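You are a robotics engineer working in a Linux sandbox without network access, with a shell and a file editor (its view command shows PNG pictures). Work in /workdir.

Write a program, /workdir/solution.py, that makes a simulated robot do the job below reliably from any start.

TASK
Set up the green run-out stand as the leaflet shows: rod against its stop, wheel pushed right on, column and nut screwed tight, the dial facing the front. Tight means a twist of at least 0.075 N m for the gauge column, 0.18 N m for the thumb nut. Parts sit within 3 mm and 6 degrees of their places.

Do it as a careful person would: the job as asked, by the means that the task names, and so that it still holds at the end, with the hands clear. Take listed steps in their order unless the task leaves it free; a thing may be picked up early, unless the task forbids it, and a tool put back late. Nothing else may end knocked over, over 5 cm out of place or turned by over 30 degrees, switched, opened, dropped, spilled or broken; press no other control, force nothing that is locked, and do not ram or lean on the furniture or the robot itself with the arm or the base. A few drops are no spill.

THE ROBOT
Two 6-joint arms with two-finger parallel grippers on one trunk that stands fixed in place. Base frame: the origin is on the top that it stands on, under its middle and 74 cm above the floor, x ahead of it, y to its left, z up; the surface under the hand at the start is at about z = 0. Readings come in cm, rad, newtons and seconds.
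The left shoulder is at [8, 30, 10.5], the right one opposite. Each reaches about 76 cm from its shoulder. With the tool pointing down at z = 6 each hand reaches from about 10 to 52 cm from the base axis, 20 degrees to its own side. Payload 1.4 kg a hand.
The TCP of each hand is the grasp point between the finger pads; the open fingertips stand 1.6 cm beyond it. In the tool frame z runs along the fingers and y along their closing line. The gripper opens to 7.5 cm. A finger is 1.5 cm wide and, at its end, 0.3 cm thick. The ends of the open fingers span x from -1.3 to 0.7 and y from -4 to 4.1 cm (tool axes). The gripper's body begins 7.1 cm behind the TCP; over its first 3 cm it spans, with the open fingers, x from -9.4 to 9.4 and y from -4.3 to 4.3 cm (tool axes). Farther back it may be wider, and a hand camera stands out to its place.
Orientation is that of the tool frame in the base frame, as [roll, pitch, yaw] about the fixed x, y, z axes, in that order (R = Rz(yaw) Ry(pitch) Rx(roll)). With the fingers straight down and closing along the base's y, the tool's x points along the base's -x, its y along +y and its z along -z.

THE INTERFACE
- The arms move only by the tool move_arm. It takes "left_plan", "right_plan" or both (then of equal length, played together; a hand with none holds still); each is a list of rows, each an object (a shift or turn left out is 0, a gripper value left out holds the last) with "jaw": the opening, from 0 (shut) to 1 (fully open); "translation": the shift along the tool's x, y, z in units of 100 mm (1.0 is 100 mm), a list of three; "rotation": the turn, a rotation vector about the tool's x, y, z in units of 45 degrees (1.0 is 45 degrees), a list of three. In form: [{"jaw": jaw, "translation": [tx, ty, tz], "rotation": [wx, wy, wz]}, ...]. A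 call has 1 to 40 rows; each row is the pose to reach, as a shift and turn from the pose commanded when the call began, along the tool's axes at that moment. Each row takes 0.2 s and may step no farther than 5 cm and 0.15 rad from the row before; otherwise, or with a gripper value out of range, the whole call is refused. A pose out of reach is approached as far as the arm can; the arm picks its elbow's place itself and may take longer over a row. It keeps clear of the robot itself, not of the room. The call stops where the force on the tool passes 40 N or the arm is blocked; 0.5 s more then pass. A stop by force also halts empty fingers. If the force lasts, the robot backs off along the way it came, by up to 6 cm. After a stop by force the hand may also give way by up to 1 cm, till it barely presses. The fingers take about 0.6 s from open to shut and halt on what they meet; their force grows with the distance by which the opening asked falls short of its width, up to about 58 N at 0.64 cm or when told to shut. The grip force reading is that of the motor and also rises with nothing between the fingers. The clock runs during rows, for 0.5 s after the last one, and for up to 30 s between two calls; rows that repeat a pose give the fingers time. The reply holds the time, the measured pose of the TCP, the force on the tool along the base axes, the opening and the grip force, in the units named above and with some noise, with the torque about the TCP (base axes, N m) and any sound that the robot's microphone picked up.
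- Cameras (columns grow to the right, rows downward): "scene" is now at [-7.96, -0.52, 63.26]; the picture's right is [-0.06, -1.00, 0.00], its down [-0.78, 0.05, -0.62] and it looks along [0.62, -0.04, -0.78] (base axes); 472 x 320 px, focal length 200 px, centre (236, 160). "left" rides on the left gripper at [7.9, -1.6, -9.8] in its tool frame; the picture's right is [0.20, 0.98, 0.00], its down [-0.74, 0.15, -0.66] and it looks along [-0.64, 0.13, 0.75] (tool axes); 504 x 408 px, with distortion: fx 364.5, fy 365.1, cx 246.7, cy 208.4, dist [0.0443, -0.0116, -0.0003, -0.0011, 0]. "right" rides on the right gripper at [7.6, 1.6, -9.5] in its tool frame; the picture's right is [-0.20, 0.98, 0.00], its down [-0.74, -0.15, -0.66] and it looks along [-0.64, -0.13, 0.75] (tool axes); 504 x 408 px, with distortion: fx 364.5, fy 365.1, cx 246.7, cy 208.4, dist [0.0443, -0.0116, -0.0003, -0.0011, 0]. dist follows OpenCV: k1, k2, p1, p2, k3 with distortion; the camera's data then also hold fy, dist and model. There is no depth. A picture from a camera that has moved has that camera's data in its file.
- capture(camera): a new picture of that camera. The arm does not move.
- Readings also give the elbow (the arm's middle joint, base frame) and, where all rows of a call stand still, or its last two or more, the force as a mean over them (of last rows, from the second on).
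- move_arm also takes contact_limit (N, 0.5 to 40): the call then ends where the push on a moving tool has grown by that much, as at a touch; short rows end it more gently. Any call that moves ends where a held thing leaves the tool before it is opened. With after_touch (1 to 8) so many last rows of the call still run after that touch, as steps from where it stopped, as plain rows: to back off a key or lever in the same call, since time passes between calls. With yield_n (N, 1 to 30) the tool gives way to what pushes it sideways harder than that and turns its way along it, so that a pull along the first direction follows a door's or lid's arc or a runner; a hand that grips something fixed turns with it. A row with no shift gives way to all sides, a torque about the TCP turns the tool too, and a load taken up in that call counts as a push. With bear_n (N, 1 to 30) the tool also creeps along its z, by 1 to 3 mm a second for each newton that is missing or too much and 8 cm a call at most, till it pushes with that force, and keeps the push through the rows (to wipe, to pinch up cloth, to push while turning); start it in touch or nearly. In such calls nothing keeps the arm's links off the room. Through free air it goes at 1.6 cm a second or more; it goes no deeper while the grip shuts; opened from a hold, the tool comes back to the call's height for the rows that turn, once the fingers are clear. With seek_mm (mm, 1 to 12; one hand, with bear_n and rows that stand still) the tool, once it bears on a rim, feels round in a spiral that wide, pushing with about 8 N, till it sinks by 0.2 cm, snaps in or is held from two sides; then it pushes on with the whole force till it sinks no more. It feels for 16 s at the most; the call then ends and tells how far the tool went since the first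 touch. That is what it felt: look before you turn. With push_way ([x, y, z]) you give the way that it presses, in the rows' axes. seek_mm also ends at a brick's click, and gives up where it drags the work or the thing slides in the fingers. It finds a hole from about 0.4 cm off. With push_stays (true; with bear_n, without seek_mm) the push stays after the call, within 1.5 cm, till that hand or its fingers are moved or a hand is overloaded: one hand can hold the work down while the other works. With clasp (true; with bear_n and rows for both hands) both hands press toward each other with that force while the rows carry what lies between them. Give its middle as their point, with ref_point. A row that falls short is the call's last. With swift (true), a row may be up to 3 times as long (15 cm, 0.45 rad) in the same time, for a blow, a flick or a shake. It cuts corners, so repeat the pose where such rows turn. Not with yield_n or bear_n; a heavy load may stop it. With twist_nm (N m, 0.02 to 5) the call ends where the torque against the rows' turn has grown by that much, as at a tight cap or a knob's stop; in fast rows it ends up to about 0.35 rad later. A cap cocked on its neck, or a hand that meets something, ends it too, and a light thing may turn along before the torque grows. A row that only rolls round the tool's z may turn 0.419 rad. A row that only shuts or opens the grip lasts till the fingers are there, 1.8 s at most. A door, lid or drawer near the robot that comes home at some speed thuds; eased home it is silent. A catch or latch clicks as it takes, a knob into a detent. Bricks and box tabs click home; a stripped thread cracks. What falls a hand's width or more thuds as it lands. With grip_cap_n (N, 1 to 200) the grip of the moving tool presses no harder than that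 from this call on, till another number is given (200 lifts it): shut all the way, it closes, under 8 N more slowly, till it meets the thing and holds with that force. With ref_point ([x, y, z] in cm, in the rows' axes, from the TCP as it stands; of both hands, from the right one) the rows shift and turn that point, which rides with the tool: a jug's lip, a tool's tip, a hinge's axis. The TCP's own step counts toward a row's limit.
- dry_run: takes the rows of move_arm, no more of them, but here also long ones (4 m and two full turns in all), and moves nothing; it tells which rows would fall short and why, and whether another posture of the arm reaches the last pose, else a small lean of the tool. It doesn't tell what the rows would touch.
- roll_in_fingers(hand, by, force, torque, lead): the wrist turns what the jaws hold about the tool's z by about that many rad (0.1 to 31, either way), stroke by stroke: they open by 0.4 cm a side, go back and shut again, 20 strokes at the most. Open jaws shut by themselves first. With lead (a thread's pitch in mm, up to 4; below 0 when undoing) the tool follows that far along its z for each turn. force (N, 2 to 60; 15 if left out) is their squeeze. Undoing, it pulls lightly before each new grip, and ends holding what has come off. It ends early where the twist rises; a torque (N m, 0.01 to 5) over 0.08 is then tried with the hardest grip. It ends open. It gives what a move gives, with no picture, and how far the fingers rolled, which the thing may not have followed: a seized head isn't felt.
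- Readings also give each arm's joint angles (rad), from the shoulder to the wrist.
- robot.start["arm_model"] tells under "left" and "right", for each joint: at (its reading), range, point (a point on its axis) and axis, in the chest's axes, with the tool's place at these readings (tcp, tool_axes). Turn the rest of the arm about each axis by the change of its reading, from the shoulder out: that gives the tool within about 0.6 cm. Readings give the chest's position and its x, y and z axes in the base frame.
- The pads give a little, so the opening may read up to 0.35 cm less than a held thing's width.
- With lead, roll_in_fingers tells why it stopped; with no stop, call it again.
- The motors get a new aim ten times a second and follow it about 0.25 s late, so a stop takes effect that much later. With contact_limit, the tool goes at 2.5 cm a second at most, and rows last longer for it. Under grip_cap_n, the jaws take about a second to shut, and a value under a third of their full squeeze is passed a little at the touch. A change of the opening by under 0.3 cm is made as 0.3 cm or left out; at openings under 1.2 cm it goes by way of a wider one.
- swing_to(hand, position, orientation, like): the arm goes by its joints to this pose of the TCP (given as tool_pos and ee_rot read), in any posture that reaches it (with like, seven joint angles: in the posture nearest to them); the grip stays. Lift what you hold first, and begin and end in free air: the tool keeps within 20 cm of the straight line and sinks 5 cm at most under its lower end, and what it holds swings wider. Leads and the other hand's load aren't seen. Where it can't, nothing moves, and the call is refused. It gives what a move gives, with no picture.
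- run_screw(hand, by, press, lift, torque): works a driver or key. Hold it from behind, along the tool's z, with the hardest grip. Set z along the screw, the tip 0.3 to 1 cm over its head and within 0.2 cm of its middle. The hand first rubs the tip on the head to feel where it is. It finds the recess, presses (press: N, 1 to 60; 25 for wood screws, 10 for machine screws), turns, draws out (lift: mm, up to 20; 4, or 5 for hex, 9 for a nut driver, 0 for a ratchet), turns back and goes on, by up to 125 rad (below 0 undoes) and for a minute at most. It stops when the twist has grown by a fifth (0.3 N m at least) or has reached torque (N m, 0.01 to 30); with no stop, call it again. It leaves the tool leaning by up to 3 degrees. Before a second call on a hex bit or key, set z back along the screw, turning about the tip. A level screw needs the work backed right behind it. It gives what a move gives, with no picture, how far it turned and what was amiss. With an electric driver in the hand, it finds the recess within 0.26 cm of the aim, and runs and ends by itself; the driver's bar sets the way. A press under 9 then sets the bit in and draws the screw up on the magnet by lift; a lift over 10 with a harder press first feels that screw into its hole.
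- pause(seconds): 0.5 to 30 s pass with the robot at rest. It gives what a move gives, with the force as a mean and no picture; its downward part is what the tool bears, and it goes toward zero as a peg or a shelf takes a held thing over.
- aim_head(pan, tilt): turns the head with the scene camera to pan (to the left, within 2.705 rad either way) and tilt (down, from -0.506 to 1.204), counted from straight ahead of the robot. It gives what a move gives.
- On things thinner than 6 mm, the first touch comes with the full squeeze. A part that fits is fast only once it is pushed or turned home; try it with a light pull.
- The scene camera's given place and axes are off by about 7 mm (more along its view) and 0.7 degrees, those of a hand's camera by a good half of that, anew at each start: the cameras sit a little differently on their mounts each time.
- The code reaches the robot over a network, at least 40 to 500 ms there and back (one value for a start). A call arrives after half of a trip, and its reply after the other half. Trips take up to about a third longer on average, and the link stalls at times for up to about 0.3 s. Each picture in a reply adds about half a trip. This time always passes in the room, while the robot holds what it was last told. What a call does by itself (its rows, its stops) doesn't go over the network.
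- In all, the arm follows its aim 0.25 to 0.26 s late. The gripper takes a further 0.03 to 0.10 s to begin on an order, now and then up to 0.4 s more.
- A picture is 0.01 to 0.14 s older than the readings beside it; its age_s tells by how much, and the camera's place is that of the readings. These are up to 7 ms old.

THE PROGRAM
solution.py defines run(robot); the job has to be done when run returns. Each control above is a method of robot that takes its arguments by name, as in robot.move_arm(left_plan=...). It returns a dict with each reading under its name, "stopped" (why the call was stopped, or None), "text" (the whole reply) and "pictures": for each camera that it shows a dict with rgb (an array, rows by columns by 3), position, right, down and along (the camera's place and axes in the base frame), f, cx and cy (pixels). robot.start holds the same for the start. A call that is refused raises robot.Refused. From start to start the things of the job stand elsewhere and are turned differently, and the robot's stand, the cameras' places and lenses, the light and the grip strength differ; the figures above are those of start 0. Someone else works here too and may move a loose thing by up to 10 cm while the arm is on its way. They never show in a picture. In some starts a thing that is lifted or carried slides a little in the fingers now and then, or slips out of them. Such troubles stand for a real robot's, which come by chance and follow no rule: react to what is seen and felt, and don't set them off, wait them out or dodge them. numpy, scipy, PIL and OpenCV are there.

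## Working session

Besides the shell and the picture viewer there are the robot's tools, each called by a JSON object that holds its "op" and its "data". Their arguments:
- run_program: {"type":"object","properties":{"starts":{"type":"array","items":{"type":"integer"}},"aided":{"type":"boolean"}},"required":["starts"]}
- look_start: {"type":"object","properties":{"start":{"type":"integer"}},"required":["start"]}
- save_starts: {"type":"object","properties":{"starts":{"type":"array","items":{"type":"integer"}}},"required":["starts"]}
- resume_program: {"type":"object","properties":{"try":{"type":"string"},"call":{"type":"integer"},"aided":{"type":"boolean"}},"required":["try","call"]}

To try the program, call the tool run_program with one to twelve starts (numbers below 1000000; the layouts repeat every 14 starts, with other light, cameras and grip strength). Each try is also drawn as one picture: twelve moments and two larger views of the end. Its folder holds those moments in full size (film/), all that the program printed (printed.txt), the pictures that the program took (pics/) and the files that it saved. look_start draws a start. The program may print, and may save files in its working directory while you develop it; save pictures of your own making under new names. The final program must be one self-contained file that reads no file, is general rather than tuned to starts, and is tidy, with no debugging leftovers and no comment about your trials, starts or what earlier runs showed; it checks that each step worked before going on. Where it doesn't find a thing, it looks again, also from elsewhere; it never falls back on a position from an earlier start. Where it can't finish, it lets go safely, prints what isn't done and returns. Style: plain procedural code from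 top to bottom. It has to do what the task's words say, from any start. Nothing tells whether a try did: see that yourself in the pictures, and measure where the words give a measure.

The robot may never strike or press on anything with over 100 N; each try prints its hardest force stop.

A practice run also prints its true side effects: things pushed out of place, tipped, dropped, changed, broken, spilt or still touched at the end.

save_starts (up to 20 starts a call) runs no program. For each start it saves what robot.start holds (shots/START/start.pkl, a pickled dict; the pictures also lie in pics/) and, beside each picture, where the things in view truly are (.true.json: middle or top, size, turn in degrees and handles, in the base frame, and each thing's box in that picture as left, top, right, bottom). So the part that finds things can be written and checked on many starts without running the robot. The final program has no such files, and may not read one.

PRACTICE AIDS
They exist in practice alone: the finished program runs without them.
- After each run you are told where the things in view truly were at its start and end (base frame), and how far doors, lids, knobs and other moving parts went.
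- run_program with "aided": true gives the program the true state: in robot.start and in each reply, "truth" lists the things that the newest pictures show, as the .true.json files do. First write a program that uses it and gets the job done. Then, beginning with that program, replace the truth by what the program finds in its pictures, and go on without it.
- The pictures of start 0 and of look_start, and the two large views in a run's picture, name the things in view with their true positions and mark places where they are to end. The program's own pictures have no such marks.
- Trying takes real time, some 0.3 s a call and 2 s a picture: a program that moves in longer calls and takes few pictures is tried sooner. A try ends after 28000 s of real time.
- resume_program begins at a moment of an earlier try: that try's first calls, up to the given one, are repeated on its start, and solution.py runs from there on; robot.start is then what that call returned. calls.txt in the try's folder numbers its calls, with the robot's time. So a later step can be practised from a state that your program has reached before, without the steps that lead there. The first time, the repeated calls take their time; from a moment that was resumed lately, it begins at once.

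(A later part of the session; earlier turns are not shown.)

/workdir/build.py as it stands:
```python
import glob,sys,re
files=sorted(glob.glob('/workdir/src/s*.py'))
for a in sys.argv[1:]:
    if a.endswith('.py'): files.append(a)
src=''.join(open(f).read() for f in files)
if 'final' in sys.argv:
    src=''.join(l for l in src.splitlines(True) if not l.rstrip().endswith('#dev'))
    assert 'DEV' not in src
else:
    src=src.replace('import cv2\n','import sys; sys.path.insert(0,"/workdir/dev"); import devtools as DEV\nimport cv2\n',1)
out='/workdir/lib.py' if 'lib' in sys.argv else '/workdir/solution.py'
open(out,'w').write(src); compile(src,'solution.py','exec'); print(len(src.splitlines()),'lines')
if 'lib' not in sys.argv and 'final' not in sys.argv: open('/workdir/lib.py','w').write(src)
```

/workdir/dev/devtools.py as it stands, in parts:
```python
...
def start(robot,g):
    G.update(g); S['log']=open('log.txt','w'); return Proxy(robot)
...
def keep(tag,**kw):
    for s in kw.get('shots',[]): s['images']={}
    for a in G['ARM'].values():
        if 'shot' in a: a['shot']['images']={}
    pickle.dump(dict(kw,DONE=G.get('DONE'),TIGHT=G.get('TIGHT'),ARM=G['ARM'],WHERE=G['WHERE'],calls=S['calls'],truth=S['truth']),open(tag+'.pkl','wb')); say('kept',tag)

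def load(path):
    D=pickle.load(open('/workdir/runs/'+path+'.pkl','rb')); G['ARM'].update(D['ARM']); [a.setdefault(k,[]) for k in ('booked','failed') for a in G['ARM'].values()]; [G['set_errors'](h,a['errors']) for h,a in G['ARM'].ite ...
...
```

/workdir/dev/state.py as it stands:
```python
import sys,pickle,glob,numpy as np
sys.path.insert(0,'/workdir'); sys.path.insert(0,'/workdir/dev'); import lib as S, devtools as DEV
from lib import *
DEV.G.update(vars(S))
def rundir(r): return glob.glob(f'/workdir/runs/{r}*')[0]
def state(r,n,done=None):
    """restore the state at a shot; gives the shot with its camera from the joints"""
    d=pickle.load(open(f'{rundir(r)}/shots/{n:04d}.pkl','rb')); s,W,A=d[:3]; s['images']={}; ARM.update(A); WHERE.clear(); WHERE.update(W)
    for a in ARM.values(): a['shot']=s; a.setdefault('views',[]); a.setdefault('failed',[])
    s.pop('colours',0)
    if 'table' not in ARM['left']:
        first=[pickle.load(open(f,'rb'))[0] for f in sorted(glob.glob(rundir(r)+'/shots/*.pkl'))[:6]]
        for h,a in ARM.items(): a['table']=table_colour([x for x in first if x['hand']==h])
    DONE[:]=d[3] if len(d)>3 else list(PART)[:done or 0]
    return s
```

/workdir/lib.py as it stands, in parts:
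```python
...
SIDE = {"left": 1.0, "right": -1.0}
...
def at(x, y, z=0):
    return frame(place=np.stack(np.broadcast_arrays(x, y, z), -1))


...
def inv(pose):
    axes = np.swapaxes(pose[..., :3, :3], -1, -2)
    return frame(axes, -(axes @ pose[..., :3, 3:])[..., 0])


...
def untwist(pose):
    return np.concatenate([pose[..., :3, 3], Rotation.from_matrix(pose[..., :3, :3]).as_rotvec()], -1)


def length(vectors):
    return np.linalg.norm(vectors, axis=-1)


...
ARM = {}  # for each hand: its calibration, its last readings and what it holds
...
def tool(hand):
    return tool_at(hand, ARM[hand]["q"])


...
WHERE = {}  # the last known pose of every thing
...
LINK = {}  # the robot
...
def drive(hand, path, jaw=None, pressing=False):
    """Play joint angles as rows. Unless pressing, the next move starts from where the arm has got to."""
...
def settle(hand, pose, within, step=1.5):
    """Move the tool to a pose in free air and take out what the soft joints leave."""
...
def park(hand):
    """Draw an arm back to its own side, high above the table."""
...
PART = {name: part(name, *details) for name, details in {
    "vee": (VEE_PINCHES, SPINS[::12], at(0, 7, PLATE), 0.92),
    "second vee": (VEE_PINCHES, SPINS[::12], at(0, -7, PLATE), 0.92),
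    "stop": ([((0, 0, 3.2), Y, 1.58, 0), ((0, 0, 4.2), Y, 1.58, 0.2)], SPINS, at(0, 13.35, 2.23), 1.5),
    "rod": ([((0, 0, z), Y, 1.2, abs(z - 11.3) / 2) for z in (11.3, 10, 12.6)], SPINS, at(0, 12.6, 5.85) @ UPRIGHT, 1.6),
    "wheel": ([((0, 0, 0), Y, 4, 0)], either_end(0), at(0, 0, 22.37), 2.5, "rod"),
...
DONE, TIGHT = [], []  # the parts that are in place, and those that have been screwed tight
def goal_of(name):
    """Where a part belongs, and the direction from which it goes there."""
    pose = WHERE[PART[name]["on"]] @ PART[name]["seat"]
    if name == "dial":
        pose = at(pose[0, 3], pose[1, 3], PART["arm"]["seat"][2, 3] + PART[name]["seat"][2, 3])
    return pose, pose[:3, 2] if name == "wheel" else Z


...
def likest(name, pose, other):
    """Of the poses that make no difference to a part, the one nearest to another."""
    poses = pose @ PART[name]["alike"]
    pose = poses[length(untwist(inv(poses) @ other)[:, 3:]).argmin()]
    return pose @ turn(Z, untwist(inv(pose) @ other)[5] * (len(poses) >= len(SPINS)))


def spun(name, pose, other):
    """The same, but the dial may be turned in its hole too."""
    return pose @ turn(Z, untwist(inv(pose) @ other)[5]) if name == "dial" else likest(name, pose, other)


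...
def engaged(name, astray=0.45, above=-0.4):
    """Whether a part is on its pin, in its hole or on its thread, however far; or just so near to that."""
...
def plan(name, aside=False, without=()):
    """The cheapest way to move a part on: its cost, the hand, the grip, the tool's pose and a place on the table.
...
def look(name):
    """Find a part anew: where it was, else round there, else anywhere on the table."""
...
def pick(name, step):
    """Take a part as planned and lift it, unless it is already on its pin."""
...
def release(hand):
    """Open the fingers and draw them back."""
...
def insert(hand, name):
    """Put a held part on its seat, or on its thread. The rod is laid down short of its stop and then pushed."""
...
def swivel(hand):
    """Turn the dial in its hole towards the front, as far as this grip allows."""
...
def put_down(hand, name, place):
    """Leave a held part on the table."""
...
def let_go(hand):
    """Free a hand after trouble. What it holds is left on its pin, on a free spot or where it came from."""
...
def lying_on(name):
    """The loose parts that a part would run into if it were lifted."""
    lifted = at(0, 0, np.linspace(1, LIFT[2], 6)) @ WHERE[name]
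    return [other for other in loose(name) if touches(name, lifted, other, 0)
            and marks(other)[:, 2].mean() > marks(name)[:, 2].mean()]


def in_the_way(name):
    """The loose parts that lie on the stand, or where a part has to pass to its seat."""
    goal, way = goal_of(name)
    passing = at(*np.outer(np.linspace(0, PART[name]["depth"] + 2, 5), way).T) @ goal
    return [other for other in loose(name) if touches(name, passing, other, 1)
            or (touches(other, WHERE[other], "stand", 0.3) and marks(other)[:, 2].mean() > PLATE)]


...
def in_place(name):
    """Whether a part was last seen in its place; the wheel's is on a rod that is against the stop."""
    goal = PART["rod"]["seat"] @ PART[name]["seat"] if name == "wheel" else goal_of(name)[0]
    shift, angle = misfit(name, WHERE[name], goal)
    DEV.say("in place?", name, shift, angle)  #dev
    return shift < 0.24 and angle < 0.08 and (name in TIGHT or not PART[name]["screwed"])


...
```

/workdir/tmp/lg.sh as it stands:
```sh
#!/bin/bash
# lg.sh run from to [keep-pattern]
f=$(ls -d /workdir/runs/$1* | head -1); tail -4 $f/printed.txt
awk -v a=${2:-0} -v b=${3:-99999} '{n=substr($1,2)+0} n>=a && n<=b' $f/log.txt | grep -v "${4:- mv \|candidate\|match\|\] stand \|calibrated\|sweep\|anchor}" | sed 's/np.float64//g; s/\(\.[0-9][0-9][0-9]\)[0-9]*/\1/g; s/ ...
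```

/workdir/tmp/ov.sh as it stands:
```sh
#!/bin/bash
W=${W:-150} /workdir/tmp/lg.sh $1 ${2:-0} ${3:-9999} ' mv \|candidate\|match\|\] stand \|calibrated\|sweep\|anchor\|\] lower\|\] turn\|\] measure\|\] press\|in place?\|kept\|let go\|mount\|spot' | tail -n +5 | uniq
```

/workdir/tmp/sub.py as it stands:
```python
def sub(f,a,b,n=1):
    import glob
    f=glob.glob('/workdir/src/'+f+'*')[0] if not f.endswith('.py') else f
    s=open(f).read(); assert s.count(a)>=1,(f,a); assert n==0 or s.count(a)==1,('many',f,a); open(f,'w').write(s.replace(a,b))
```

```bash
cd /workdir && cat dev/mv.py; python dev/mv.py 039_start28 039_start24 039_start25 039_start27 | cut -c1-150
```

```text
# which things moved, by the truth in the shots
from state import *
import os
for r in sys.argv[1:]:
    last={}
    for f in sorted(glob.glob(rundir(r)+'/shots/*.pkl')):
        s,W,A=pickle.load(open(f,'rb'))[:3]; held=[a['holds'] for a in A.values() if a['holds']]
        T={}
        for t in s['truth'] or []: T.setdefault(t['name'],[]).append((*t['centre'],t['yaw']))
        for k,L in T.items():
            for c in L:
                old=last.setdefault(k,[])
                if old and min(length(np.subtract(c,o)[:3]) for o in old)>.35 and not any(h.split()[-1]==DEV.SHORT.get(k) for h in held): print(r,os.path.basename(f)[:4],k,c,'was',old[-2:])
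                if c not in old: old.append(c)
039_start28 0006 dowelled vee block (27.0, 30.6, 2.3, 95.0) was [(16.1, 18.8, 2.3, 64.0)]
039_start28 0126 dial gauge (14.6, 0.7, 1.0, 65.0) was [(40.0, -13.8, 3.2, -112.0), (14.9, 0.6, 3.3, 65.0)]
039_start28 0153 dowelled vee block (30.0, 3.5, 4.5, -90.0) was [(27.0, 30.6, 2.3, 95.0), (30.0, 3.5, 7.1, -89.0)]
039_start28 0189 dowelled vee block (30.0, -10.5, 4.5, 90.0) was [(30.0, 3.5, 4.5, -90.0), (30.0, -10.2, 7.3, 90.0)]
039_start28 0225 end stop (30.0, 9.8, 4.9, 36.0) was [(38.2, -38.0, 3.7, -84.0), (29.8, 9.4, 8.1, 36.0)]
039_start28 0261 test rod (30.0, -2.9, 5.9, -90.0) was [(44.4, 32.6, 3.2, -79.0), (30.2, -2.6, 8.3, -90.0)]
039_start28 0302 turning wheel (30.0, -13.2, 5.8, -90.0) was [(30.2, -17.2, 6.5, -90.0), (30.2, -17.2, 6.4, -90.0)]
039_start28 0333 gauge column (39.1, -13.8, 7.3, -64.0) was [(16.2, -24.1, 0.9, -147.0), (39.0, -13.1, 8.8, -63.0)]
039_start28 0446 gauge column (37.0, -3.5, 7.3, -35.0) was [(39.1, -13.8, 7.3, -64.0), (37.0, -3.5, 10.4, -35.0)]
039_start28 0486 height sleeve (37.0, -3.5, 6.9, -101.0) was [(47.4, -17.2, 2.5, -88.0), (37.1, -3.5, 16.5, -99.0)]
039_start28 0520 gauge arm (36.0, -3.5, 10.1, -90.0) was [(43.7, -28.8, 0.7, -90.0), (36.1, -3.6, 14.8, -90.0)]
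039_start28 0710 thumb nut (37.0, -3.5, 11.6, -13.0) was [(29.5, -28.2, 0.8, 48.0), (37.2, -3.7, 15.0, 16.0)]
039_start28 0775 dial gauge (30.0, -3.5, 12.0, -1.0) was [(29.9, -3.4, 17.2, 15.0), (30.3, -3.6, 17.5, 15.0)]
039_start24 0020 dowelled vee block (14.5, -1.7, 2.3, 33.0) was [(25.0, 26.1, 2.3, 174.0)]
039_start24 0131 dowelled vee block (25.0, 8.5, 4.5, 90.0) was [(14.5, -1.7, 2.3, 33.0), (25.0, 8.5, 7.2, 90.0)]
039_start24 0164 dowelled vee block (25.0, -5.5, 4.5, -90.0) was [(25.0, 8.5, 4.5, 90.0), (25.2, -5.3, 7.0, -90.0)]
039_start24 0199 end stop (25.0, 14.8, 4.9, 45.0) was [(32.8, -33.3, 3.7, -75.0), (25.2, 14.7, 7.8, 45.0)]
039_start24 0236 test rod (25.0, 2.1, 5.9, -90.0) was [(44.3, 35.5, 3.2, -89.0), (25.0, 2.3, 8.4, -90.0)]
039_start24 0276 turning wheel (25.0, -8.2, 5.9, -90.0) was [(37.4, 31.3, 4.2, -89.0), (25.3, -12.1, 6.4, -90.0)]
039_start24 0302 gauge column (26.5, -46.7, 0.9, -75.0) was [(16.0, -21.3, 1.0, -135.0), (25.9, -46.1, 2.9, 159.0)]
039_start24 0329 gauge column (32.0, -10.9, 7.3, -117.0) was [(26.5, -46.7, 0.9, -75.0), (31.2, -11.9, 9.0, -118.0)]
039_start24 0450 gauge column (32.0, 1.5, 7.3, -88.0) was [(32.0, -10.9, 7.3, -117.0), (31.9, 1.6, 10.3, -88.0)]
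039_start24 0498 height sleeve (32.0, 1.5, 6.9, 133.0) was [(2.7, -17.1, 2.5, -4.0), (31.7, 1.3, 16.9, 132.0)]
039_start24 0516 dial gauge (31.8, -25.4, 1.2, 4.0) was [(32.0, -26.7, 1.9, 7.0)]
039_start24 0540 gauge arm (30.9, 1.5, 10.1, -90.0) was [(33.9, -21.0, 0.7, -90.0), (31.2, 1.3, 14.8, -90.0)]
039_start24 0562 thumb nut (18.4, -15.6, 0.8, -97.0) was [(15.4, -12.3, 0.8, -85.0)]
039_start24 0589 thumb nut (26.9, -42.2, 0.8, -53.0) was [(18.4, -15.6, 0.8, -97.0), (24.9, -43.9, 3.8, -42.0)]
039_start24 0783 thumb nut (32.0, 1.5, 11.6, 100.0) was [(26.9, -42.2, 0.8, -53.0), (32.0, 1.1, 14.5, 125.0)]
039_start24 0826 dial gauge (25.0, 1.4, 12.0, -134.0) was [(31.8, -25.4, 1.2, 4.0), (24.9, 1.0, 17.8, -153.0)]
039_start25 0006 dowelled vee block (17.7, 17.6, 2.3, 19.0) was [(25.4, 37.2, 2.3, 97.0)]
039_start25 0116 dowelled vee block (30.0, 13.5, 4.5, -90.0) was [(17.7, 17.6, 2.3, 19.0), (30.0, 13.4, 7.3, -90.0)]
039_start25 0149 dowelled vee block (30.0, -0.5, 4.5, 90.0) was [(30.0, 13.5, 4.5, -90.0), (30.1, -0.4, 7.1, 89.0)]
039_start25 0169 end stop (40.2, -25.8, 1.8, 5.0) was [(35.7, -23.9, 3.6, -139.0)]
039_start25 0198 end stop (36.9, -45.3, 0.8, -36.0) was [(40.2, -25.8, 1.8, 5.0), (36.8, -45.4, 3.4, -35.0)]
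039_start25 0226 end stop (15.5, -32.9, 0.8, 4.0) was [(36.9, -45.3, 0.8, -36.0), (15.6, -33.2, 3.4, 3.0)]
039_start25 0258 end stop (30.0, 19.8, 4.9, 73.0) was [(15.5, -32.9, 0.8, 4.0), (30.1, 19.7, 7.6, 72.0)]
039_start25 0299 test rod (30.0, 7.2, 5.9, -90.0) was [(41.5, 41.9, 3.2, -93.0), (29.5, 7.3, 9.1, -90.0)]
039_start25 0338 turning wheel (30.0, -3.2, 5.8, 90.0) was [(34.4, 38.3, 4.2, -93.0), (30.3, -7.4, 5.9, 90.0)]
039_start25 0365 gauge column (21.2, -21.9, 1.0, 70.0) was [(17.0, -20.0, 1.0, -136.0), (21.1, -22.5, 3.0, 117.0)]
039_start25 0390 gauge column (15.2, 11.4, 5.1, -87.0) was [(21.2, -21.9, 1.0, 70.0), (14.7, 10.0, 5.8, -86.0)]
039_start25 0503 gauge column (37.0, 6.5, 7.3, -51.0) was [(15.2, 11.4, 5.1, -87.0), (37.0, 6.3, 10.2, -51.0)]
039_start25 0545 height sleeve (37.0, 6.5, 6.9, -124.0) was [(31.1, -37.4, 2.5, -121.0), (37.1, 6.2, 16.5, -123.0)]
039_start25 0582 dial gauge (24.5, -45.3, 1.0, -22.0) was [(45.0, -22.5, 2.1, -90.0), (24.6, -45.2, 3.3, -22.0)]
039_start25 0611 gauge arm (15.3, 2.5, 0.7, -129.0) was [(49.0, -28.7, 0.7, 3.0), (15.4, 2.3, 2.3, -129.0)]
039_start25 0659 gauge arm (36.0, 6.5, 10.1, -90.0) was [(35.7, 6.5, 14.9, -90.0), (36.2, 6.6, 14.2, -90.0)]
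039_start25 0846 thumb nut (37.0, 6.5, 11.6, 141.0) was [(18.5, -6.6, 0.8, 111.0), (36.8, 6.3, 14.9, 166.0)]
039_start25 0905 dial gauge (30.1, 6.5, 12.0, -90.0) was [(24.3, -45.2, 1.0, -23.0), (30.2, 6.2, 17.4, -89.0)]
039_start27 0006 dowelled vee block (9.2, 9.3, 2.3, -61.0) was [(60.1, 17.6, 2.3, 2.0)]
039_start27 0124 dowelled vee block (30.0, 3.5, 4.5, 90.0) was [(9.2, 9.3, 2.3, -61.0), (29.9, 3.5, 7.2, 90.0)]
039_start27 0159 dowelled vee block (30.0, -10.5, 4.5, -91.0) was [(30.0, 3.5, 4.5, 90.0), (30.0, -10.4, 6.8, -90.0)]
039_start27 0197 end stop (30.0, 9.9, 4.9, 20.0) was [(35.4, -33.0, 3.7, -99.0), (30.0, 9.5, 8.1, 20.0)]
039_start27 0236 test rod (30.0, -2.9, 5.9, -90.0) was [(39.8, 31.9, 3.2, -61.0), (29.7, -2.8, 8.4, -90.0)]
039_start27 0279 turning wheel (30.0, -13.3, 5.8, -90.0) was [(36.0, 25.2, 4.2, -61.0), (29.9, -17.4, 6.2, -90.0)]
039_start27 0401 gauge column (37.0, -3.5, 7.3, -37.0) was [(27.3, -33.4, 5.1, -73.0), (36.6, -3.6, 9.1, -36.0)]
039_start27 0420 height sleeve (35.4, -44.9, 1.3, 76.0) was [(29.7, -42.7, 2.5, -4.0)]
039_start27 0465 height sleeve (37.0, -3.5, 6.9, 98.0) was [(35.4, -44.9, 1.3, 76.0), (37.0, -3.6, 16.2, 98.0)]
039_start27 0506 gauge arm (35.9, -3.5, 10.1, -90.0) was [(9.3, -13.2, 0.7, -44.0), (36.0, -3.6, 14.5, -90.0)]
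039_start27 0699 thumb nut (37.0, -3.5, 11.6, -133.0) was [(34.1, -24.9, 0.8, -63.0), (36.7, -3.7, 15.2, -110.0)]
039_start27 0731 dial gauge (21.6, -43.9, 1.0, 120.0) was [(14.0, -31.2, 1.0, -23.0), (20.7, -43.8, 2.6, 120.0)]
039_start27 0771 dial gauge (30.0, -3.5, 12.0, -147.0) was [(21.6, -43.9, 1.0, 120.0), (29.6, -3.0, 17.8, -165.0)]
```

```bash
cd /workdir && cat > solution.py <<'E'
import numpy as np
from scipy.spatial.transform import Rotation
def run(robot):
    R = Rotation.from_euler("xyz", robot.start["left_ee_rot"]).as_matrix()
    def go(d, n=6):
        return robot.move_arm(left_plan=[{"translation": (R.T @ np.array(d) * (k + 1) / n / 10).tolist()} for k in range(n)])
    def show(tag):
        r = robot.capture(camera="right")
        print(tag, [(t["centre"], t["yaw"]) for t in r["truth"] if t["name"] in ("end stop", "test rod")])
    for k in range(9):
        r = go([0, 0.35, 0]); show((r["left_tool_pos"], r["left_ft_force"]))
E
```

```text
(no output)
```

{"op": "resume_program", "data": {"try": "039_start37", "call": 220, "aided": true}}

```text
start 37: the program ran to its end; ended at 658 s after 18 calls; force stops 0; side effects: ro rod is still touched; picture: runs/043_start37/film.png
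truly, at the start (base frame, cm): dowelled vee block middle [47.2, -1.1, 2.3], turned -164.0 degrees; dowelled vee block middle [22.4, 39.3, 2.3], turned -158.0 degrees; end stop middle [30.8, -35.8, 3.6], turned 89.0 degrees; test rod middle [49.6, 31.2, 3.2], turned -98.0 degrees; turning wheel middle [42.4, 28.2, 4.2], turned -98.0 degrees; height sleeve middle [46.7, -35.4, 2.5], turned 180.0 degrees; gauge arm middle [18.6, -2.8, 0.7], turned -165.0 degrees; dial gauge middle [12.7, -24.8, 2.0], turned 106.0 degrees; gauge column middle [18.9, -20.8, 5.1], turned -73.0 degrees; thumb nut middle [17.0, -14.0, 0.8], turned -65.0 degrees; gauge board middle [36.7, -36.0, 2.8], turned -94.0 degrees; cradle board middle [46.2, 31.7, 1.6], turned -98.0 degrees; leaflet middle [62.7, -4.2, 13.3], turned -90.0 degrees
truly, at the end (base frame, cm): dowelled vee block middle [30.0, -10.5, 4.5], turned -90.0 degrees; dowelled vee block middle [30.1, 3.5, 4.5], turned 90.0 degrees; end stop middle [30.0, 10.0, 4.9], turned 98.0 degrees; test rod middle [29.9, -2.7, 6.4], turned -91.0 degrees; turning wheel middle [42.4, 28.2, 4.2], turned -98.0 degrees; height sleeve middle [46.7, -35.4, 2.5], turned 180.0 degrees; gauge arm middle [18.6, -2.8, 0.7], turned -165.0 degrees; gauge column middle [18.9, -20.8, 5.1], turned -73.0 degrees; leaflet middle [62.7, -4.2, 13.3], turned -90.0 degrees; gauge board middle [36.8, -36.0, 2.8], turned -94.0 degrees; cradle board middle [46.1, 31.7, 1.6], turned -98.0 degrees
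([28.97, -2.98, 6.74], [0.8, -2.7, -1.6]) [([30.0, 9.8, 4.9], 96.0), ([30.0, -3.1, 6.0], -90.0)]
([28.98, -2.85, 6.67], [1.2, -3.0, -0.5]) [([30.0, 9.9, 4.9], 96.0), ([30.0, -2.9, 5.9], -90.0)]
([29.01, -2.67, 6.64], [-2.7, -0.5, 0.5]) [([30.0, 10.0, 4.9], 97.0), ([30.0, -2.8, 5.9], -90.0)]
([28.98, -2.62, 6.71], [1.0, -5.3, -1.1]) [([30.0, 10.0, 4.9], 98.0), ([30.0, -2.8, 6.0], -91.0)]
([28.96, -2.57, 6.81], [0.4, -4.8, 0.1]) [([30.0, 10.0, 4.9], 98.0), ([30.0, -2.8, 6.1], -91.0)]
([28.94, -2.52, 6.93], [-0.4, -5.8, -0.1]) [([30.0, 10.0, 4.9], 98.0), ([29.9, -2.8, 6.2], -91.0)]
([28.93, -2.48, 6.97], [-0.6, -5.8, 0.3]) [([30.0, 10.0, 4.9], 98.0), ([29.9, -2.8, 6.3], -91.0)]
([28.9, -2.43, 7.1], [-0.5, -6.3, 0.3]) [([30.0, 10.0, 4.9], 98.0), ([29.9, -2.7, 6.4], -91.0)]
([28.9, -2.41, 7.17], [-0.9, -6.8, 1.6]) [([30.0, 10.0, 4.9], 98.0), ([29.9, -2.7, 6.4], -91.0)]
```

```bash
cd /workdir && cp -r src tmp/src_039 && cat tmp/sub.py && python - <<'E'
import sys; sys.path.insert(0,'tmp'); from sub import sub
sub('s8a','''    """Whether a part is on its pin, in its hole or on its thread, however far; or just so near to that."""
    if PART[name]["on"] not in ["stand"] + DONE:
        return False
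    goal, way = goal_of(name)
    pose = spun(name, WHERE[name], goal)
    height = (pose - goal)[:3, 3] @ way
    return (length((pose - goal)[:3, 3] - height * way) < astray and -0.6 < height < PART[name]["depth"] + above
            and length(untwist(inv(goal) @ pose)[3:]) < 0.27 * astray)
''','''    """Whether a part is on its pin or thread, in its hole or in its vees, however far; or just so near to that."""
    if PART[name]["on"] not in ["stand"] + DONE:
        return False
    goal, way = goal_of(name)
    pose = spun(name, WHERE[name], goal)
    offset = (pose - goal)[:3, 3] * (1, 0.1 if name == "rod" else 1, 1)
    height = offset @ way
    return (length(offset - height * way) < astray and -0.15 - astray < height < PART[name]["depth"] + above
            and length(untwist(inv(goal) @ pose)[3:]) < 0.27 * astray)
''')
sub('s8b','''        if drive(hand, list(np.linspace(arm["aim"], aim, 4)[1:]), pressing=True)["stopped"]:''','''        if drive(hand, list(np.linspace(arm["aim"], aim, 13)[1:]), pressing=True)["stopped"]:''')
sub('s8b','''    """Push a held part home, keeping it straight, with''','''    """Slowly push a held part home, keeping it straight, with''')
sub('s8b','''def turning(hand, pose, angles):''','''def draw_back(hand):
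    """Slide the held rod along its vees, clear of the stop's socket."""
    seat = likest("rod", goal_of("rod")[0], WHERE["rod"])
    settle(hand, at(0, -2.2, 0.1) @ seat @ inv(ARM[hand]["grip"]), 0.3, 0.3)


def turning(hand, pose, angles):''')
sub('s8b','''def screw(hand, name):''','''def is_tight(twists, least):
    """Whether the last twists exceed those of the easy first turns by some least amount, beyond their scatter."""
    counts = np.arange(1, len(twists) + 1)
    grown = np.array(twists[::-1]) - min(np.median(twists[:45]), 0.09)
    return grown[:2].min() > 0.7 * least and (np.cumsum(grown) / counts > least + 0.07 / np.sqrt(counts))[1:].any()


def screw(hand, name):''')
sub('s8b','''    angle, turned, hard, twists, axis = 0, 0, 0, [0.08] * 3, inv(tool(hand)) @ goal
    while hard < 2:
''','''    angle, turned, twists, axis, least = 0, 0, [0.08] * 3, inv(tool(hand)) @ goal, PART[name]["screwed"]
    while not is_tight(twists, least):
''')
sub('s8b','''        step = min(0.15 if hard else max(0.3, 1.5 * height), angle - last)
''','''        step = min(0.15 if twists[-1] > 0.12 + least else max(0.3, 1.5 * height), angle - last)
''')
sub('s8b','''        grown, astray = twists[-1] - np.median(twists), length((tool(hand) @ axis - goal)[:2, 3])
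        hard = hard + 1 if grown > 0.05 + 0.9 * PART[name]["screwed"] else 0
''','''        astray = length((tool(hand) @ axis - goal)[:2, 3])
''')
sub('s8b','''twists[-1], grown, lag,''','''twists[-1], twists[-1] - np.median(twists), lag,''')
sub('s8b','''np.median(twists) > PART[name]["screwed"]:''','''np.median(twists) > least:''')
sub('s9','''def move(name, aside=False, waiting=()):
    """Bring a part to its place, or just aside, after whatever hinders that; the waiting parts stay."""
    for attempt in range(5 if aside else 12):
        try:
            look(name)
            if not aside and in_place(name):
                return
            hindering = lying_on(name) + ([] if aside else in_the_way(name))
            step = plan(name, aside)
''','''def check_stop():
    """See that the stop has withstood the pushes on the rod; else put it back, and the rod if that was in place."""
    look("stop")
    if not in_place("stop"):
        print("The stop has left its socket.")
        again = ["stop"] + ["rod"] * ("rod" in DONE)
        DONE[:] = [name for name in DONE if name not in again]
        for name in again:
            move(name)


def move(name, aside=False, waiting=()):
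    """Bring a part to its place, or just aside, after whatever hinders that; the waiting parts stay."""
    DONE[:] = [other for other in DONE if other != name]
    for attempt in range(5 if aside else 12):
        try:
            look(name)
            if not aside and in_place(name):
                DONE.append(name)
                return
            hindering = [] if engaged(name) else lying_on(name) + ([] if aside else in_the_way(name))
            sliding = aside and name == "rod" and engaged(name)
            step = plan(name, aside and not sliding)
''')
sub('s9','''            pick(name, step)
            if step["place"] is not None:
                put_down(step["hand"], name, step["place"])
                if aside:
                    return
                continue
            insert(step["hand"], name)
            if PART[name]["screwed"]:
                screw(step["hand"], name)
            if name == "dial":
                swivel(step["hand"])
            release(step["hand"])
''','''            pick(name, step)
            if step["place"] is not None:
                put_down(step["hand"], name, step["place"])
            elif sliding:
                draw_back(step["hand"])
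            else:
                seat(step["hand"], name)
            if aside:
                return
''')
sub('s9','''def move(name, aside=False, waiting=()):''','''def seat(hand, name):
    """Put a held part in its place, screw or turn it as need be and let go of it."""
    insert(hand, name)
    if PART[name]["screwed"]:
        screw(hand, name)
    if name == "dial":
        swivel(hand)
    release(hand)
    if name in ("rod", "wheel"):
        check_stop()


def move(name, aside=False, waiting=()):''')
sub('s8b','''    settle(hand, at(0, -2.2, 0.1) @ seat @ inv(ARM[hand]["grip"]), 0.3, 0.3)
''','''    settle(hand, at(0, -2.2, 0.1) @ seat @ inv(ARM[hand]["grip"]), 0.3, 0.3)
    release(hand)
''')
sub('s8b','''    """Slide the held rod along its vees, clear of the stop's socket."""''','''    """Slide the held rod along its vees and leave it clear of the stop's socket."""''')
sub('s9','''def seat(hand, name):''','''def install(hand, name):''')
sub('s9','''                seat(step["hand"], name)''','''                install(step["hand"], name)''')
sub('s9','''            move(name)
            DONE.append(name)
            for arm in ARM.values():
                arm["failed"] = []
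            DEV.keep(name)  #dev
''','''            move(name)
            for arm in ARM.values():
                arm["failed"] = []
            DEV.keep(name)  #dev
    check_stop()
    move("wheel")
''')
E
python build.py lib; cat dev/state.py
```

```text
def sub(f,a,b,n=1):
    import glob
    f=glob.glob('/workdir/src/'+f+'*')[0] if not f.endswith('.py') else f
    s=open(f).read(); assert s.count(a)>=1,(f,a); assert n==0 or s.count(a)==1,('many',f,a); open(f,'w').write(s.replace(a,b))
2125 lines
import sys,pickle,glob,numpy as np
sys.path.insert(0,'/workdir'); sys.path.insert(0,'/workdir/dev'); import lib as S, devtools as DEV
from lib import *
DEV.G.update(vars(S))
def rundir(r): return glob.glob(f'/workdir/runs/{r}*')[0]
def state(r,n,done=None):
    """restore the state at a shot; gives the shot with its camera from the joints"""
    d=pickle.load(open(f'{rundir(r)}/shots/{n:04d}.pkl','rb')); s,W,A=d[:3]; s['images']={}; ARM.update(A); WHERE.clear(); WHERE.update(W)
    for a in ARM.values(): a['shot']=s; a.setdefault('views',[]); a.setdefault('failed',[])
    s.pop('colours',0)
    if 'table' not in ARM['left']:
        first=[pickle.load(open(f,'rb'))[0] for f in sorted(glob.glob(rundir(r)+'/shots/*.pkl'))[:6]]
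        for h,a in ARM.items(): a['table']=table_colour([x for x in first if x['hand']==h])
    DONE[:]=d[3] if len(d)>3 else list(PART)[:done or 0]
    return s
```

```bash
cd /workdir && cat > dev/main_s.py <<'E'


def run(robot):
    import pickle
    robot = DEV.start(robot, globals()); LINK['robot'] = robot
    r, n, todo = open('/workdir/tmp/resume.txt').read().split('\n', 2)
    s, W, A, D = pickle.load(open(f'/workdir/runs/{r}/shots/{int(n):04d}.pkl', 'rb'))
    s['images'] = {}; s.pop('colours', 0); ARM.update(A); WHERE.update(W); DONE[:] = D; DEV.S['calls'] = int(n)
    TIGHT[:] = [k for k in D if PART[k]['screwed']]
    for a in ARM.values(): a.update(shot=s, views=[])
    try:
        exec(todo)
        print("ok", DONE)
    except Trouble as trouble:
        print(trouble)
    for hand in SIDE:
        let_go(hand); park(hand)
E
printf '039_start37\n271\ncheck_stop(); move("wheel")' > tmp/resume.txt; python build.py dev/main_s.py
```

```text
2142 lines
```

{"op": "resume_program", "data": {"try": "039_start37", "call": 271, "aided": true}}

```text
start 37: the program ran to its end; ended at 10906 s after 2990 calls; force stops 0; side effects: none; picture: runs/044_start37/film.png
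truly, at the start (base frame, cm): dowelled vee block middle [47.2, -1.1, 2.3], turned -164.0 degrees; dowelled vee block middle [22.4, 39.3, 2.3], turned -158.0 degrees; end stop middle [30.8, -35.8, 3.6], turned 89.0 degrees; test rod middle [49.6, 31.2, 3.2], turned -98.0 degrees; turning wheel middle [42.4, 28.2, 4.2], turned -98.0 degrees; height sleeve middle [46.7, -35.4, 2.5], turned 180.0 degrees; gauge arm middle [18.6, -2.8, 0.7], turned -165.0 degrees; dial gauge middle [12.7, -24.8, 2.0], turned 106.0 degrees; gauge column middle [18.9, -20.8, 5.1], turned -73.0 degrees; thumb nut middle [17.0, -14.0, 0.8], turned -65.0 degrees; gauge board middle [36.7, -36.0, 2.8], turned -94.0 degrees; cradle board middle [46.2, 31.7, 1.6], turned -98.0 degrees; leaflet middle [62.7, -4.2, 13.3], turned -90.0 degrees
truly, at the end (base frame, cm): dowelled vee block middle [30.0, -10.5, 4.5], turned -91.0 degrees; dowelled vee block middle [30.0, 3.5, 4.5], turned 90.0 degrees; end stop middle [30.9, 10.6, 5.6], turned 134.0 degrees; test rod middle [31.4, -26.7, 2.3], turned -85.0 degrees; height sleeve middle [46.7, -35.4, 2.5], turned 180.0 degrees; gauge arm middle [18.6, -2.8, 0.7], turned -165.0 degrees; dial gauge middle [12.7, -24.8, 2.0], turned 106.0 degrees; gauge column middle [18.9, -20.8, 5.1], turned -73.0 degrees; thumb nut middle [17.0, -14.0, 0.8], turned -65.0 degrees; gauge board middle [37.9, -39.6, 2.8], turned -73.0 degrees; cradle board middle [46.2, 31.7, 1.6], turned -98.0 degrees
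hand can get at the stop.
Trying again: no hand can get at the stop.
Trying again: no hand can get at the stop.
Trying again: no hand can get at the stop.
Trying again: no hand can get at the stop.
Trying again: the stop could not be moved where it should go.
Trying again: no hand can get at the stop.
Trying again: no hand can get at the stop.
Trying again: no hand can get at the stop.
Trying again: the stop is nowhere to be seen.
Trying again: no hand can get at the stop.
Trying again: the stop could not be moved where it should go.
Trying again: no hand can get at the stop.
Trying again: no hand can get at the stop.
Trying again: the stop is nowhere to be seen.
Trying again: the stop is nowhere to be seen.
Trying again: the stop is nowhere to be seen.
Trying again: the stop could not be moved where it should go.
Trying again: no hand can get at the rod.
Trying again: no hand can get at the rod.
Trying again: no hand can get at the rod.
Trying again: no hand can get at the rod.
Trying again: no hand can get at the rod.
Trying again: the rod could not be moved where it should go.
Trying again: no hand can get at the rod.
Trying again: no hand can get at the rod.
Trying again: no hand can get at the rod.
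Trying again: no hand can get at the rod.
Trying again: no hand can get at the rod.
Trying again: the rod could not be moved where it should go.
Trying again: no hand can get at the rod.
Trying again: no hand can get at the rod.
Trying again: no hand can get at the rod.
Trying again: no hand can get at the rod.
Trying again: no hand can get at the rod.
Trying again: the rod could not be moved where it should go.
Trying again: no hand can get at the rod.
Trying again: no hand can get at the rod.
Trying again: no hand can get at the rod.
Trying again: no hand can get at the rod.
Trying again: no hand can get at the rod.
Trying again: the rod could not be moved where it should go.
Trying again: no hand can get at the rod.
Trying again: no hand can get at the rod.
Trying again: no hand can get at the rod.
Trying again: no hand can get at the rod.
Trying again: no hand can get at the rod.
Trying again: the rod could not be moved where it should go.
Trying again: no hand can get at the rod.
Trying again: no hand can get at the rod.
Trying again: no hand can get at the rod.
Trying again: no hand can get at the rod.
Trying again: no hand can get at the rod.
Trying again: the rod could not be moved where it should go.
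the wheel could not be moved where it should go
```

```bash
cd /workdir && W=190 tmp/ov.sh 044_start37 0 620 | head -90
```

```text
[276 790s] look stop 0.176 [ 0.223 13.203 2.207 -0.017 0.015 1.118] ((0.284), (0.020))
[276 790s] search stop 14 0.028 [-2.552 21.656 0.796 1.521 -0.426 -0.424]
[280 801s] look stop 0.193 [-0.001 13.141 2.223 0.013 0.021 1.211] ((0.249), (0.036))
[284 812s] search stop 25 0.583 [-4.894 23.307 0.788 1.435 0.738 0.737]
[288 824s] look stop 0.598 [-4.898 23.317 0.828 1.442 0.738 0.738] ((0.028), (0.005))
[292 836s] look stop 0.585 [-4.889 23.341 0.796 1.447 0.729 0.727] ((0.039), (0.012))
[292 836s] plan stop False ['rod'] 7.803 left [-2.358 21.466 1.94 0.985 2.983 -0. ] [-4.88 35.499 0.79 0.566 -1.891 -1.891]
[297 855s] look rod 0.691 [ 0.017 13.206 5.803 1.322 1.016 -1.017] ((0.746), (0.003))
[297 855s] plan rod True [] 1.242 right [ 0.002 1.659 5.603 -2.031 2.034 0.361] False
[299 862s] stand-off rod 0.76 0.039 0.005 [ 0.064 13.24 5.803 1.325 1.013 -1.021]
[302 869s] gripped rod 1.15 1.2
[312 896s] look stop 0.614 [-4.878 23.308 0.772 1.439 0.734 0.74 ] ((0.031), (0.013))
[312 896s] plan stop False [] 7.243 left [-2.324 21.464 1.94 0.966 2.989 -0. ] [ 3.783 34.819 0.79 0.16 -2.144 -2.144]
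[314 906s] stand-off stop 0.626 0.024 0.004 [-4.865 23.288 0.785 1.442 0.737 0.737]
[321 918s] gripped stop 1.47 1.58
[324 928s] held stop [ 3.747 34.802 3.057 -1.322 1.128 1.312]
[338 958s] look stop 0.608 [ 3.306 34.715 0.867 -1.329 1.138 1.322] ((0.583), (0.008))
[338 958s] plan stop False [] 3.369 left [ 2.721 38.408 1.86 2.085 -1.778 0.564] False
[340 963s] stand-off stop 0.517 0.04 0.004 [ 3.254 34.711 0.867 -1.326 1.14 1.319]
[345 972s] gripped stop 1.49 1.58
[351 990s] held stop [ 0.07 13.448 5.26 0.011 0.011 -1.557]
[361 1008s] inserted stop 0 0.062
[369 1030s] look stop 0.76 [ 0.048 13.347 2.285 0.002 -0.003 -1.573] ((0.102), (0.030))
[374 1046s] follow wheel 0.304 [ -0.407 -10.613 3.938 0.029 -2.186 -2.216]
[374 1046s] look rod 0.571 [-0.007 12.542 5.851 1.223 -1.208 1.198] ((2.187), (0.003))
[378 1059s] look wheel 0.732 [ -0.001 -11.891 5.739 -0.891 -1.586 -1.598] ((2.781), (0.020))
[378 1059s] plan wheel False [] 1.989 right [ -0.011 -12.461 6.506 -1.925 1.904 0.51 ] False
[380 1064s] stand-off wheel 0.708 0.039 0.003 [ -0.014 -11.853 5.739 -0.888 -1.587 -1.596]
[385 1074s] gripped wheel 3.89 4
[388 1079s] held wheel [ 0.032 -12.045 5.843 -1.231 1.207 1.199]
[394 1090s] inserted wheel 0 3.337
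[398 1093s] held wheel [ -0.037 -13.39 5.666 -1.205 1.188 1.2 ]
[401 1100s] inserted wheel 1 3.085
[405 1102s] held wheel [ 0.055 -13.58 5.556 -1.211 1.198 1.195]
[414 1118s] inserted wheel 2 1.873
[426 1153s] look stop 0.106 [-0.08 13.211 2.609 0.005 0.026 -1.608] ((0.385), (0.025))
[426 1153s] search stop 14 0.272 [ 1.548 14.847 2.579 -0.011 0.015 -0.2 ]
[430 1163s] look stop 0.119 [ 0.024 13.153 2.388 -0.007 -0.001 -1.803] ((0.210), (0.008))
[434 1172s] search stop 25 0.307 [ 1.729 14.672 2.458 -0.032 0.002 -0.029]
[438 1187s] look stop 0.333 [ 1.746 14.646 2.575 -0.037 -0.016 0.137] ((0.123), (0.020))
[485 1354s] search stop 100 0.291 [ 1.866 14.355 2.521 -0.013 -0.01 0.006]
[490 1376s] look stop 0.18 [ 1.741 14.696 2.443 -0.017 -0.006 -0.104] ((0.022), (0.016))
[530 1500s] search stop 100 0.229 [ 1.854 14.87 2.515 -0.004 -0.004 -0.018]
[535 1522s] look stop 0.363 [ 1.707 14.763 2.541 -0.018 -0.006 -0.049] ((0.108), (0.015))
[572 1641s] search stop 100 0.356 [ 1.937 14.834 2.61 -0.019 -0.029 -0.101]
[577 1663s] look stop 0.196 [ 1.812 14.731 2.56 -0.008 -0.013 -0.051] ((0.104), (0.011))
[577 1663s] search stop 14 0.292 [ 8.387 16.207 0.55 1.261 -1.176 -1.164]
[581 1674s] look stop 0.308 [ 8.297 16.434 0.752 1.259 -1.126 -1.132] ((0.293), (0.055))
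[585 1689s] search stop 25 0.153 [-0.155 12.269 2.951 1.51 0.589 0.589]
[590 1710s] look stop 0.364 [ 8.135 16.307 0.612 1.268 -1.127 -1.122] ((0.264), (0.058))
 1.2]
 1.3 2.5]
 1.3 2.4 3.5]
 1.3 2.4 3.6 2.6]
 1.3 2.5 3.5 2.7 4.1]
 1.3 2.5 3.5 2.7 4.1 0.7]
 1.3 2.4 3.5 2.7 4.2 0.7 2.8]
 1.4 2.4 3.5 2.7 4.2 0.7 2.9 2.4]
 1.4 2.5 3.6 2.7 4.2 0.7 2.9 2.4 1. ]
 1.4 2.4 3.6 2.7 4.2 0.7 2.9 2.4 1.1 2. ]
 1.4 2.4 3.6 2.7 4.2 0.7 2.8 2.4 1.1 2. 2.1]
 1.4 2.4 3.5 2.7 4.2 0.7 2.9 2.4 1.1 2. 2.1 1.7]
 1.4 2.5 3.5 2.8 4.2 0.7 2.9 2.3 1.1 2. 2.1 1.7 2.1]
 1.4 2.5 3.5 2.7 4.2 0.7 3. 2.3 1.1 2. 2.1 1.7 2.1 2.6]
 1.4 2.5 3.5 2.7 4.3 0.7 2.9 2.3 1. 2. 2.1 1.7 2.1 2.6 2.9]
 1.4 2.5 3.5 2.7 4.3 0.7 3. 2.3 1. 2. 2.2 1.5 2.1 2.6 3. 2.2]
 1.4 2.5 3.5 2.7 4.2 0.7 3. 2.3 1. 2. 2.2 1.5 2.1 2.6 3. 2.2 1.2]
 1.4 2.5 3.5 2.7 4.3 0.7 3. 2.3 1. 2. 2.2 1.5 2.1 2.6 3. 2.2 1.3 1.5]
 1.4 2.6 3.5 2.7 4.2 0.7 3. 2.3 1. 2.1 2.2 1.6 2.1 2.6 3. 2.2 1.2 1.5 2.3]
 1.4 2.6 3.6 2.7 4.3 0.7 3. 2.3 1. 2.1 2.2 1.6 2.1 2.6 3. 2.2 1.2 1.5 2.3 0.9]
 1.4 2.6 3.6 2.8 4.3 0.7 3. 2.3 1. 2.1 2.2 1.6 2. 2.6 3. 2.2 1.2 1.5 2.3 0.9 1.7]
 1.4 2.6 3.6 2.8 4.3 0.6 3. 2.3 1. 2.1 2.2 1.6 2. 2.6 3. 2.2 1.2 1.5 2.3 0.9 1.7 1. ]
 1.4 2.6 3.6 2.6 4.3 0.6 3. 2.3 1. 2.1 2.2 1.6 2.1 2.5 2.9 2.2 1.2 1.5 2.2 1. 1.7 1. 2.1]
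 1.3 2.6 3.7 2.6 4.3 0.6 3.1 2.3 0.9 2.1 2.2 1.6 2.1 2.6 2.9 2.3 1.2 1.5 2.2 1. 1.7 1. 2.1 3.4]
 1.3 2.6 3.7 2.6 4.3 0.6 3.1 2.3 0.9 2.2 2.2 1.6 2.1 2.6 2.9 2.3 1.2 1.5 2.2 1. 1.7 1. 2.2 3.4 1.6]
 1.3 2.6 3.8 2.5 4.3 0.6 3.1 2.3 0.9 2.1 2.1 1.7 2.1 2.6 2.9 2.4 1.2 1.5 2.2 1. 1.7 1. 2.2 3.4 1.6 2.3]
 1.3 2.7 3.8 2.5 4.2 0.6 3.1 2.3 0.9 2.1 2.1 1.7 2.1 2.5 2.9 2.4 1.2 1.5 2.2 1. 1.7 1. 2.1 3.4 1.6 2.3 1.9]
 1.3 2.7 3.8 2.5 4.2 0.6 3.2 2.3 0.9 2.1 2.1 1.7 2. 2.5 3. 2.3 1.2 1.5 2.2 1. 1.7 1. 2.2 3.4 1.6 2.3 1.9 1.7]
 1.3 2.6 3.7 2.6 4.2 0.6 3.1 2.3 0.9 2.1 2.1 1.7 2. 2.5 3. 2.3 1.2 1.5 2.2 1. 1.7 1. 2.2 3.4 1.6 2.3 1.9 1.7 1.2]
 1.3 2.7 3.7 2.5 4.2 0.6 3.1 2.3 0.9 2.1 2.1 1.7 2.1 2.5 3. 2.4 1.3 1.5 2.2 1. 1.8 1. 2.2 3.4 1.6 2.3 1.9 1.7 1.2 2. ]
 1.3 2.6 3.8 2.6 4.2 0.6 3.1 2.3 0.9 2.1 2.1 1.7 2.1 2.6 3. 2.4 1.2 1.5 2.2 1. 1.7 1. 2.2 3.4 1.5 2.3 1.9 1.7 1.2 2. 2. ]
 1.3 2.6 3.8 2.6 4.1 0.6 3.1 2.3 0.9 2.1 2.1 1.7 2.1 2.6 3. 2.4 1.2 1.5 2.2 1. 1.7 1. 2.2 3.4 1.5 2.3 1.9 1.7 1.2 2. 2. 1.9]
 1.3 2.6 3.7 2.6 4.2 0.6 3.1 2.3 0.9 2.1 2.1 1.8 2.1 2.6 3. 2.4 1.2 1.5 2.2 1. 1.7 1. 2.2 3.4 1.5 2.3 1.9 1.7 1.2 2. 2. 1.9 1.4]
 1.3 2.6 3.8 2.7 4.2 0.6 3.1 2.3 0.9 2.1 2.1 1.8 2. 2.6 3. 2.4 1.2 1.5 2.2 1. 1.7 1. 2.2 3.4 1.5 2.3 1.9 1.7 1.2 2. 2. 1.9 1.4 1.2]
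 1.3 2.6 3.8 2.7 4.1 0.6 3.1 2.3 0.9 2.1 2.2 1.8 2. 2.7 3. 2.4 1.2 1.5 2.1 1. 1.7 1. 2.2 3.4 1.5 2.3 2. 1.7 1.2 2. 2. 1.9 1.4 1.2 2. ]
 1.3 2.6 3.8 2.7 4.2 0.6 3. 2.3 1. 2.1 2.1 1.8 2. 2.7 3. 2.5 1.2 1.5 2.1 1. 1.7 1. 2.2 3.4 1.5 2.3 2. 1.8 1.2 2. 1.9 1.9 1.4 1.3 2. 2.5]
 1.3 2.6 3.7 2.7 4.2 0.6 3. 2.3 1. 2.1 2.1 1.8 2. 2.7 3. 2.4 1.2 1.5 2.2 1. 1.7 1. 2.2 3.4 1.5 2.3 2. 1.7 1.2 2. 1.9 1.9 1.4 1.2 2. 2.6 1.5]
 1.3 2.6 3.8 2.6 4.2 0.6 3.1 2.3 0.9 2.1 2.1 1.8 2. 2.7 3. 2.5 1.2 1.5 2.1 1. 1.7 1. 2.2 3.3 1.5 2.3 2.1 1.7 1.3 2. 1.9 1.9 1.4 1.2 2. 2.6 1.5 2.9]
 1.3 2.6 3.8 2.6 4.2 0.6 3.1 2.3 0.9 2.1 2.1 1.8 2. 2.7 3. 2.5 1.2 1.5 2.2 1. 1.7 1. 2.2 3.3 1.5 2.3 2.1 1.6 1.3 2. 2. 1.9 1.4 1.2 2. 2.6 1.5 2.9 2.1]
 1.5]
```

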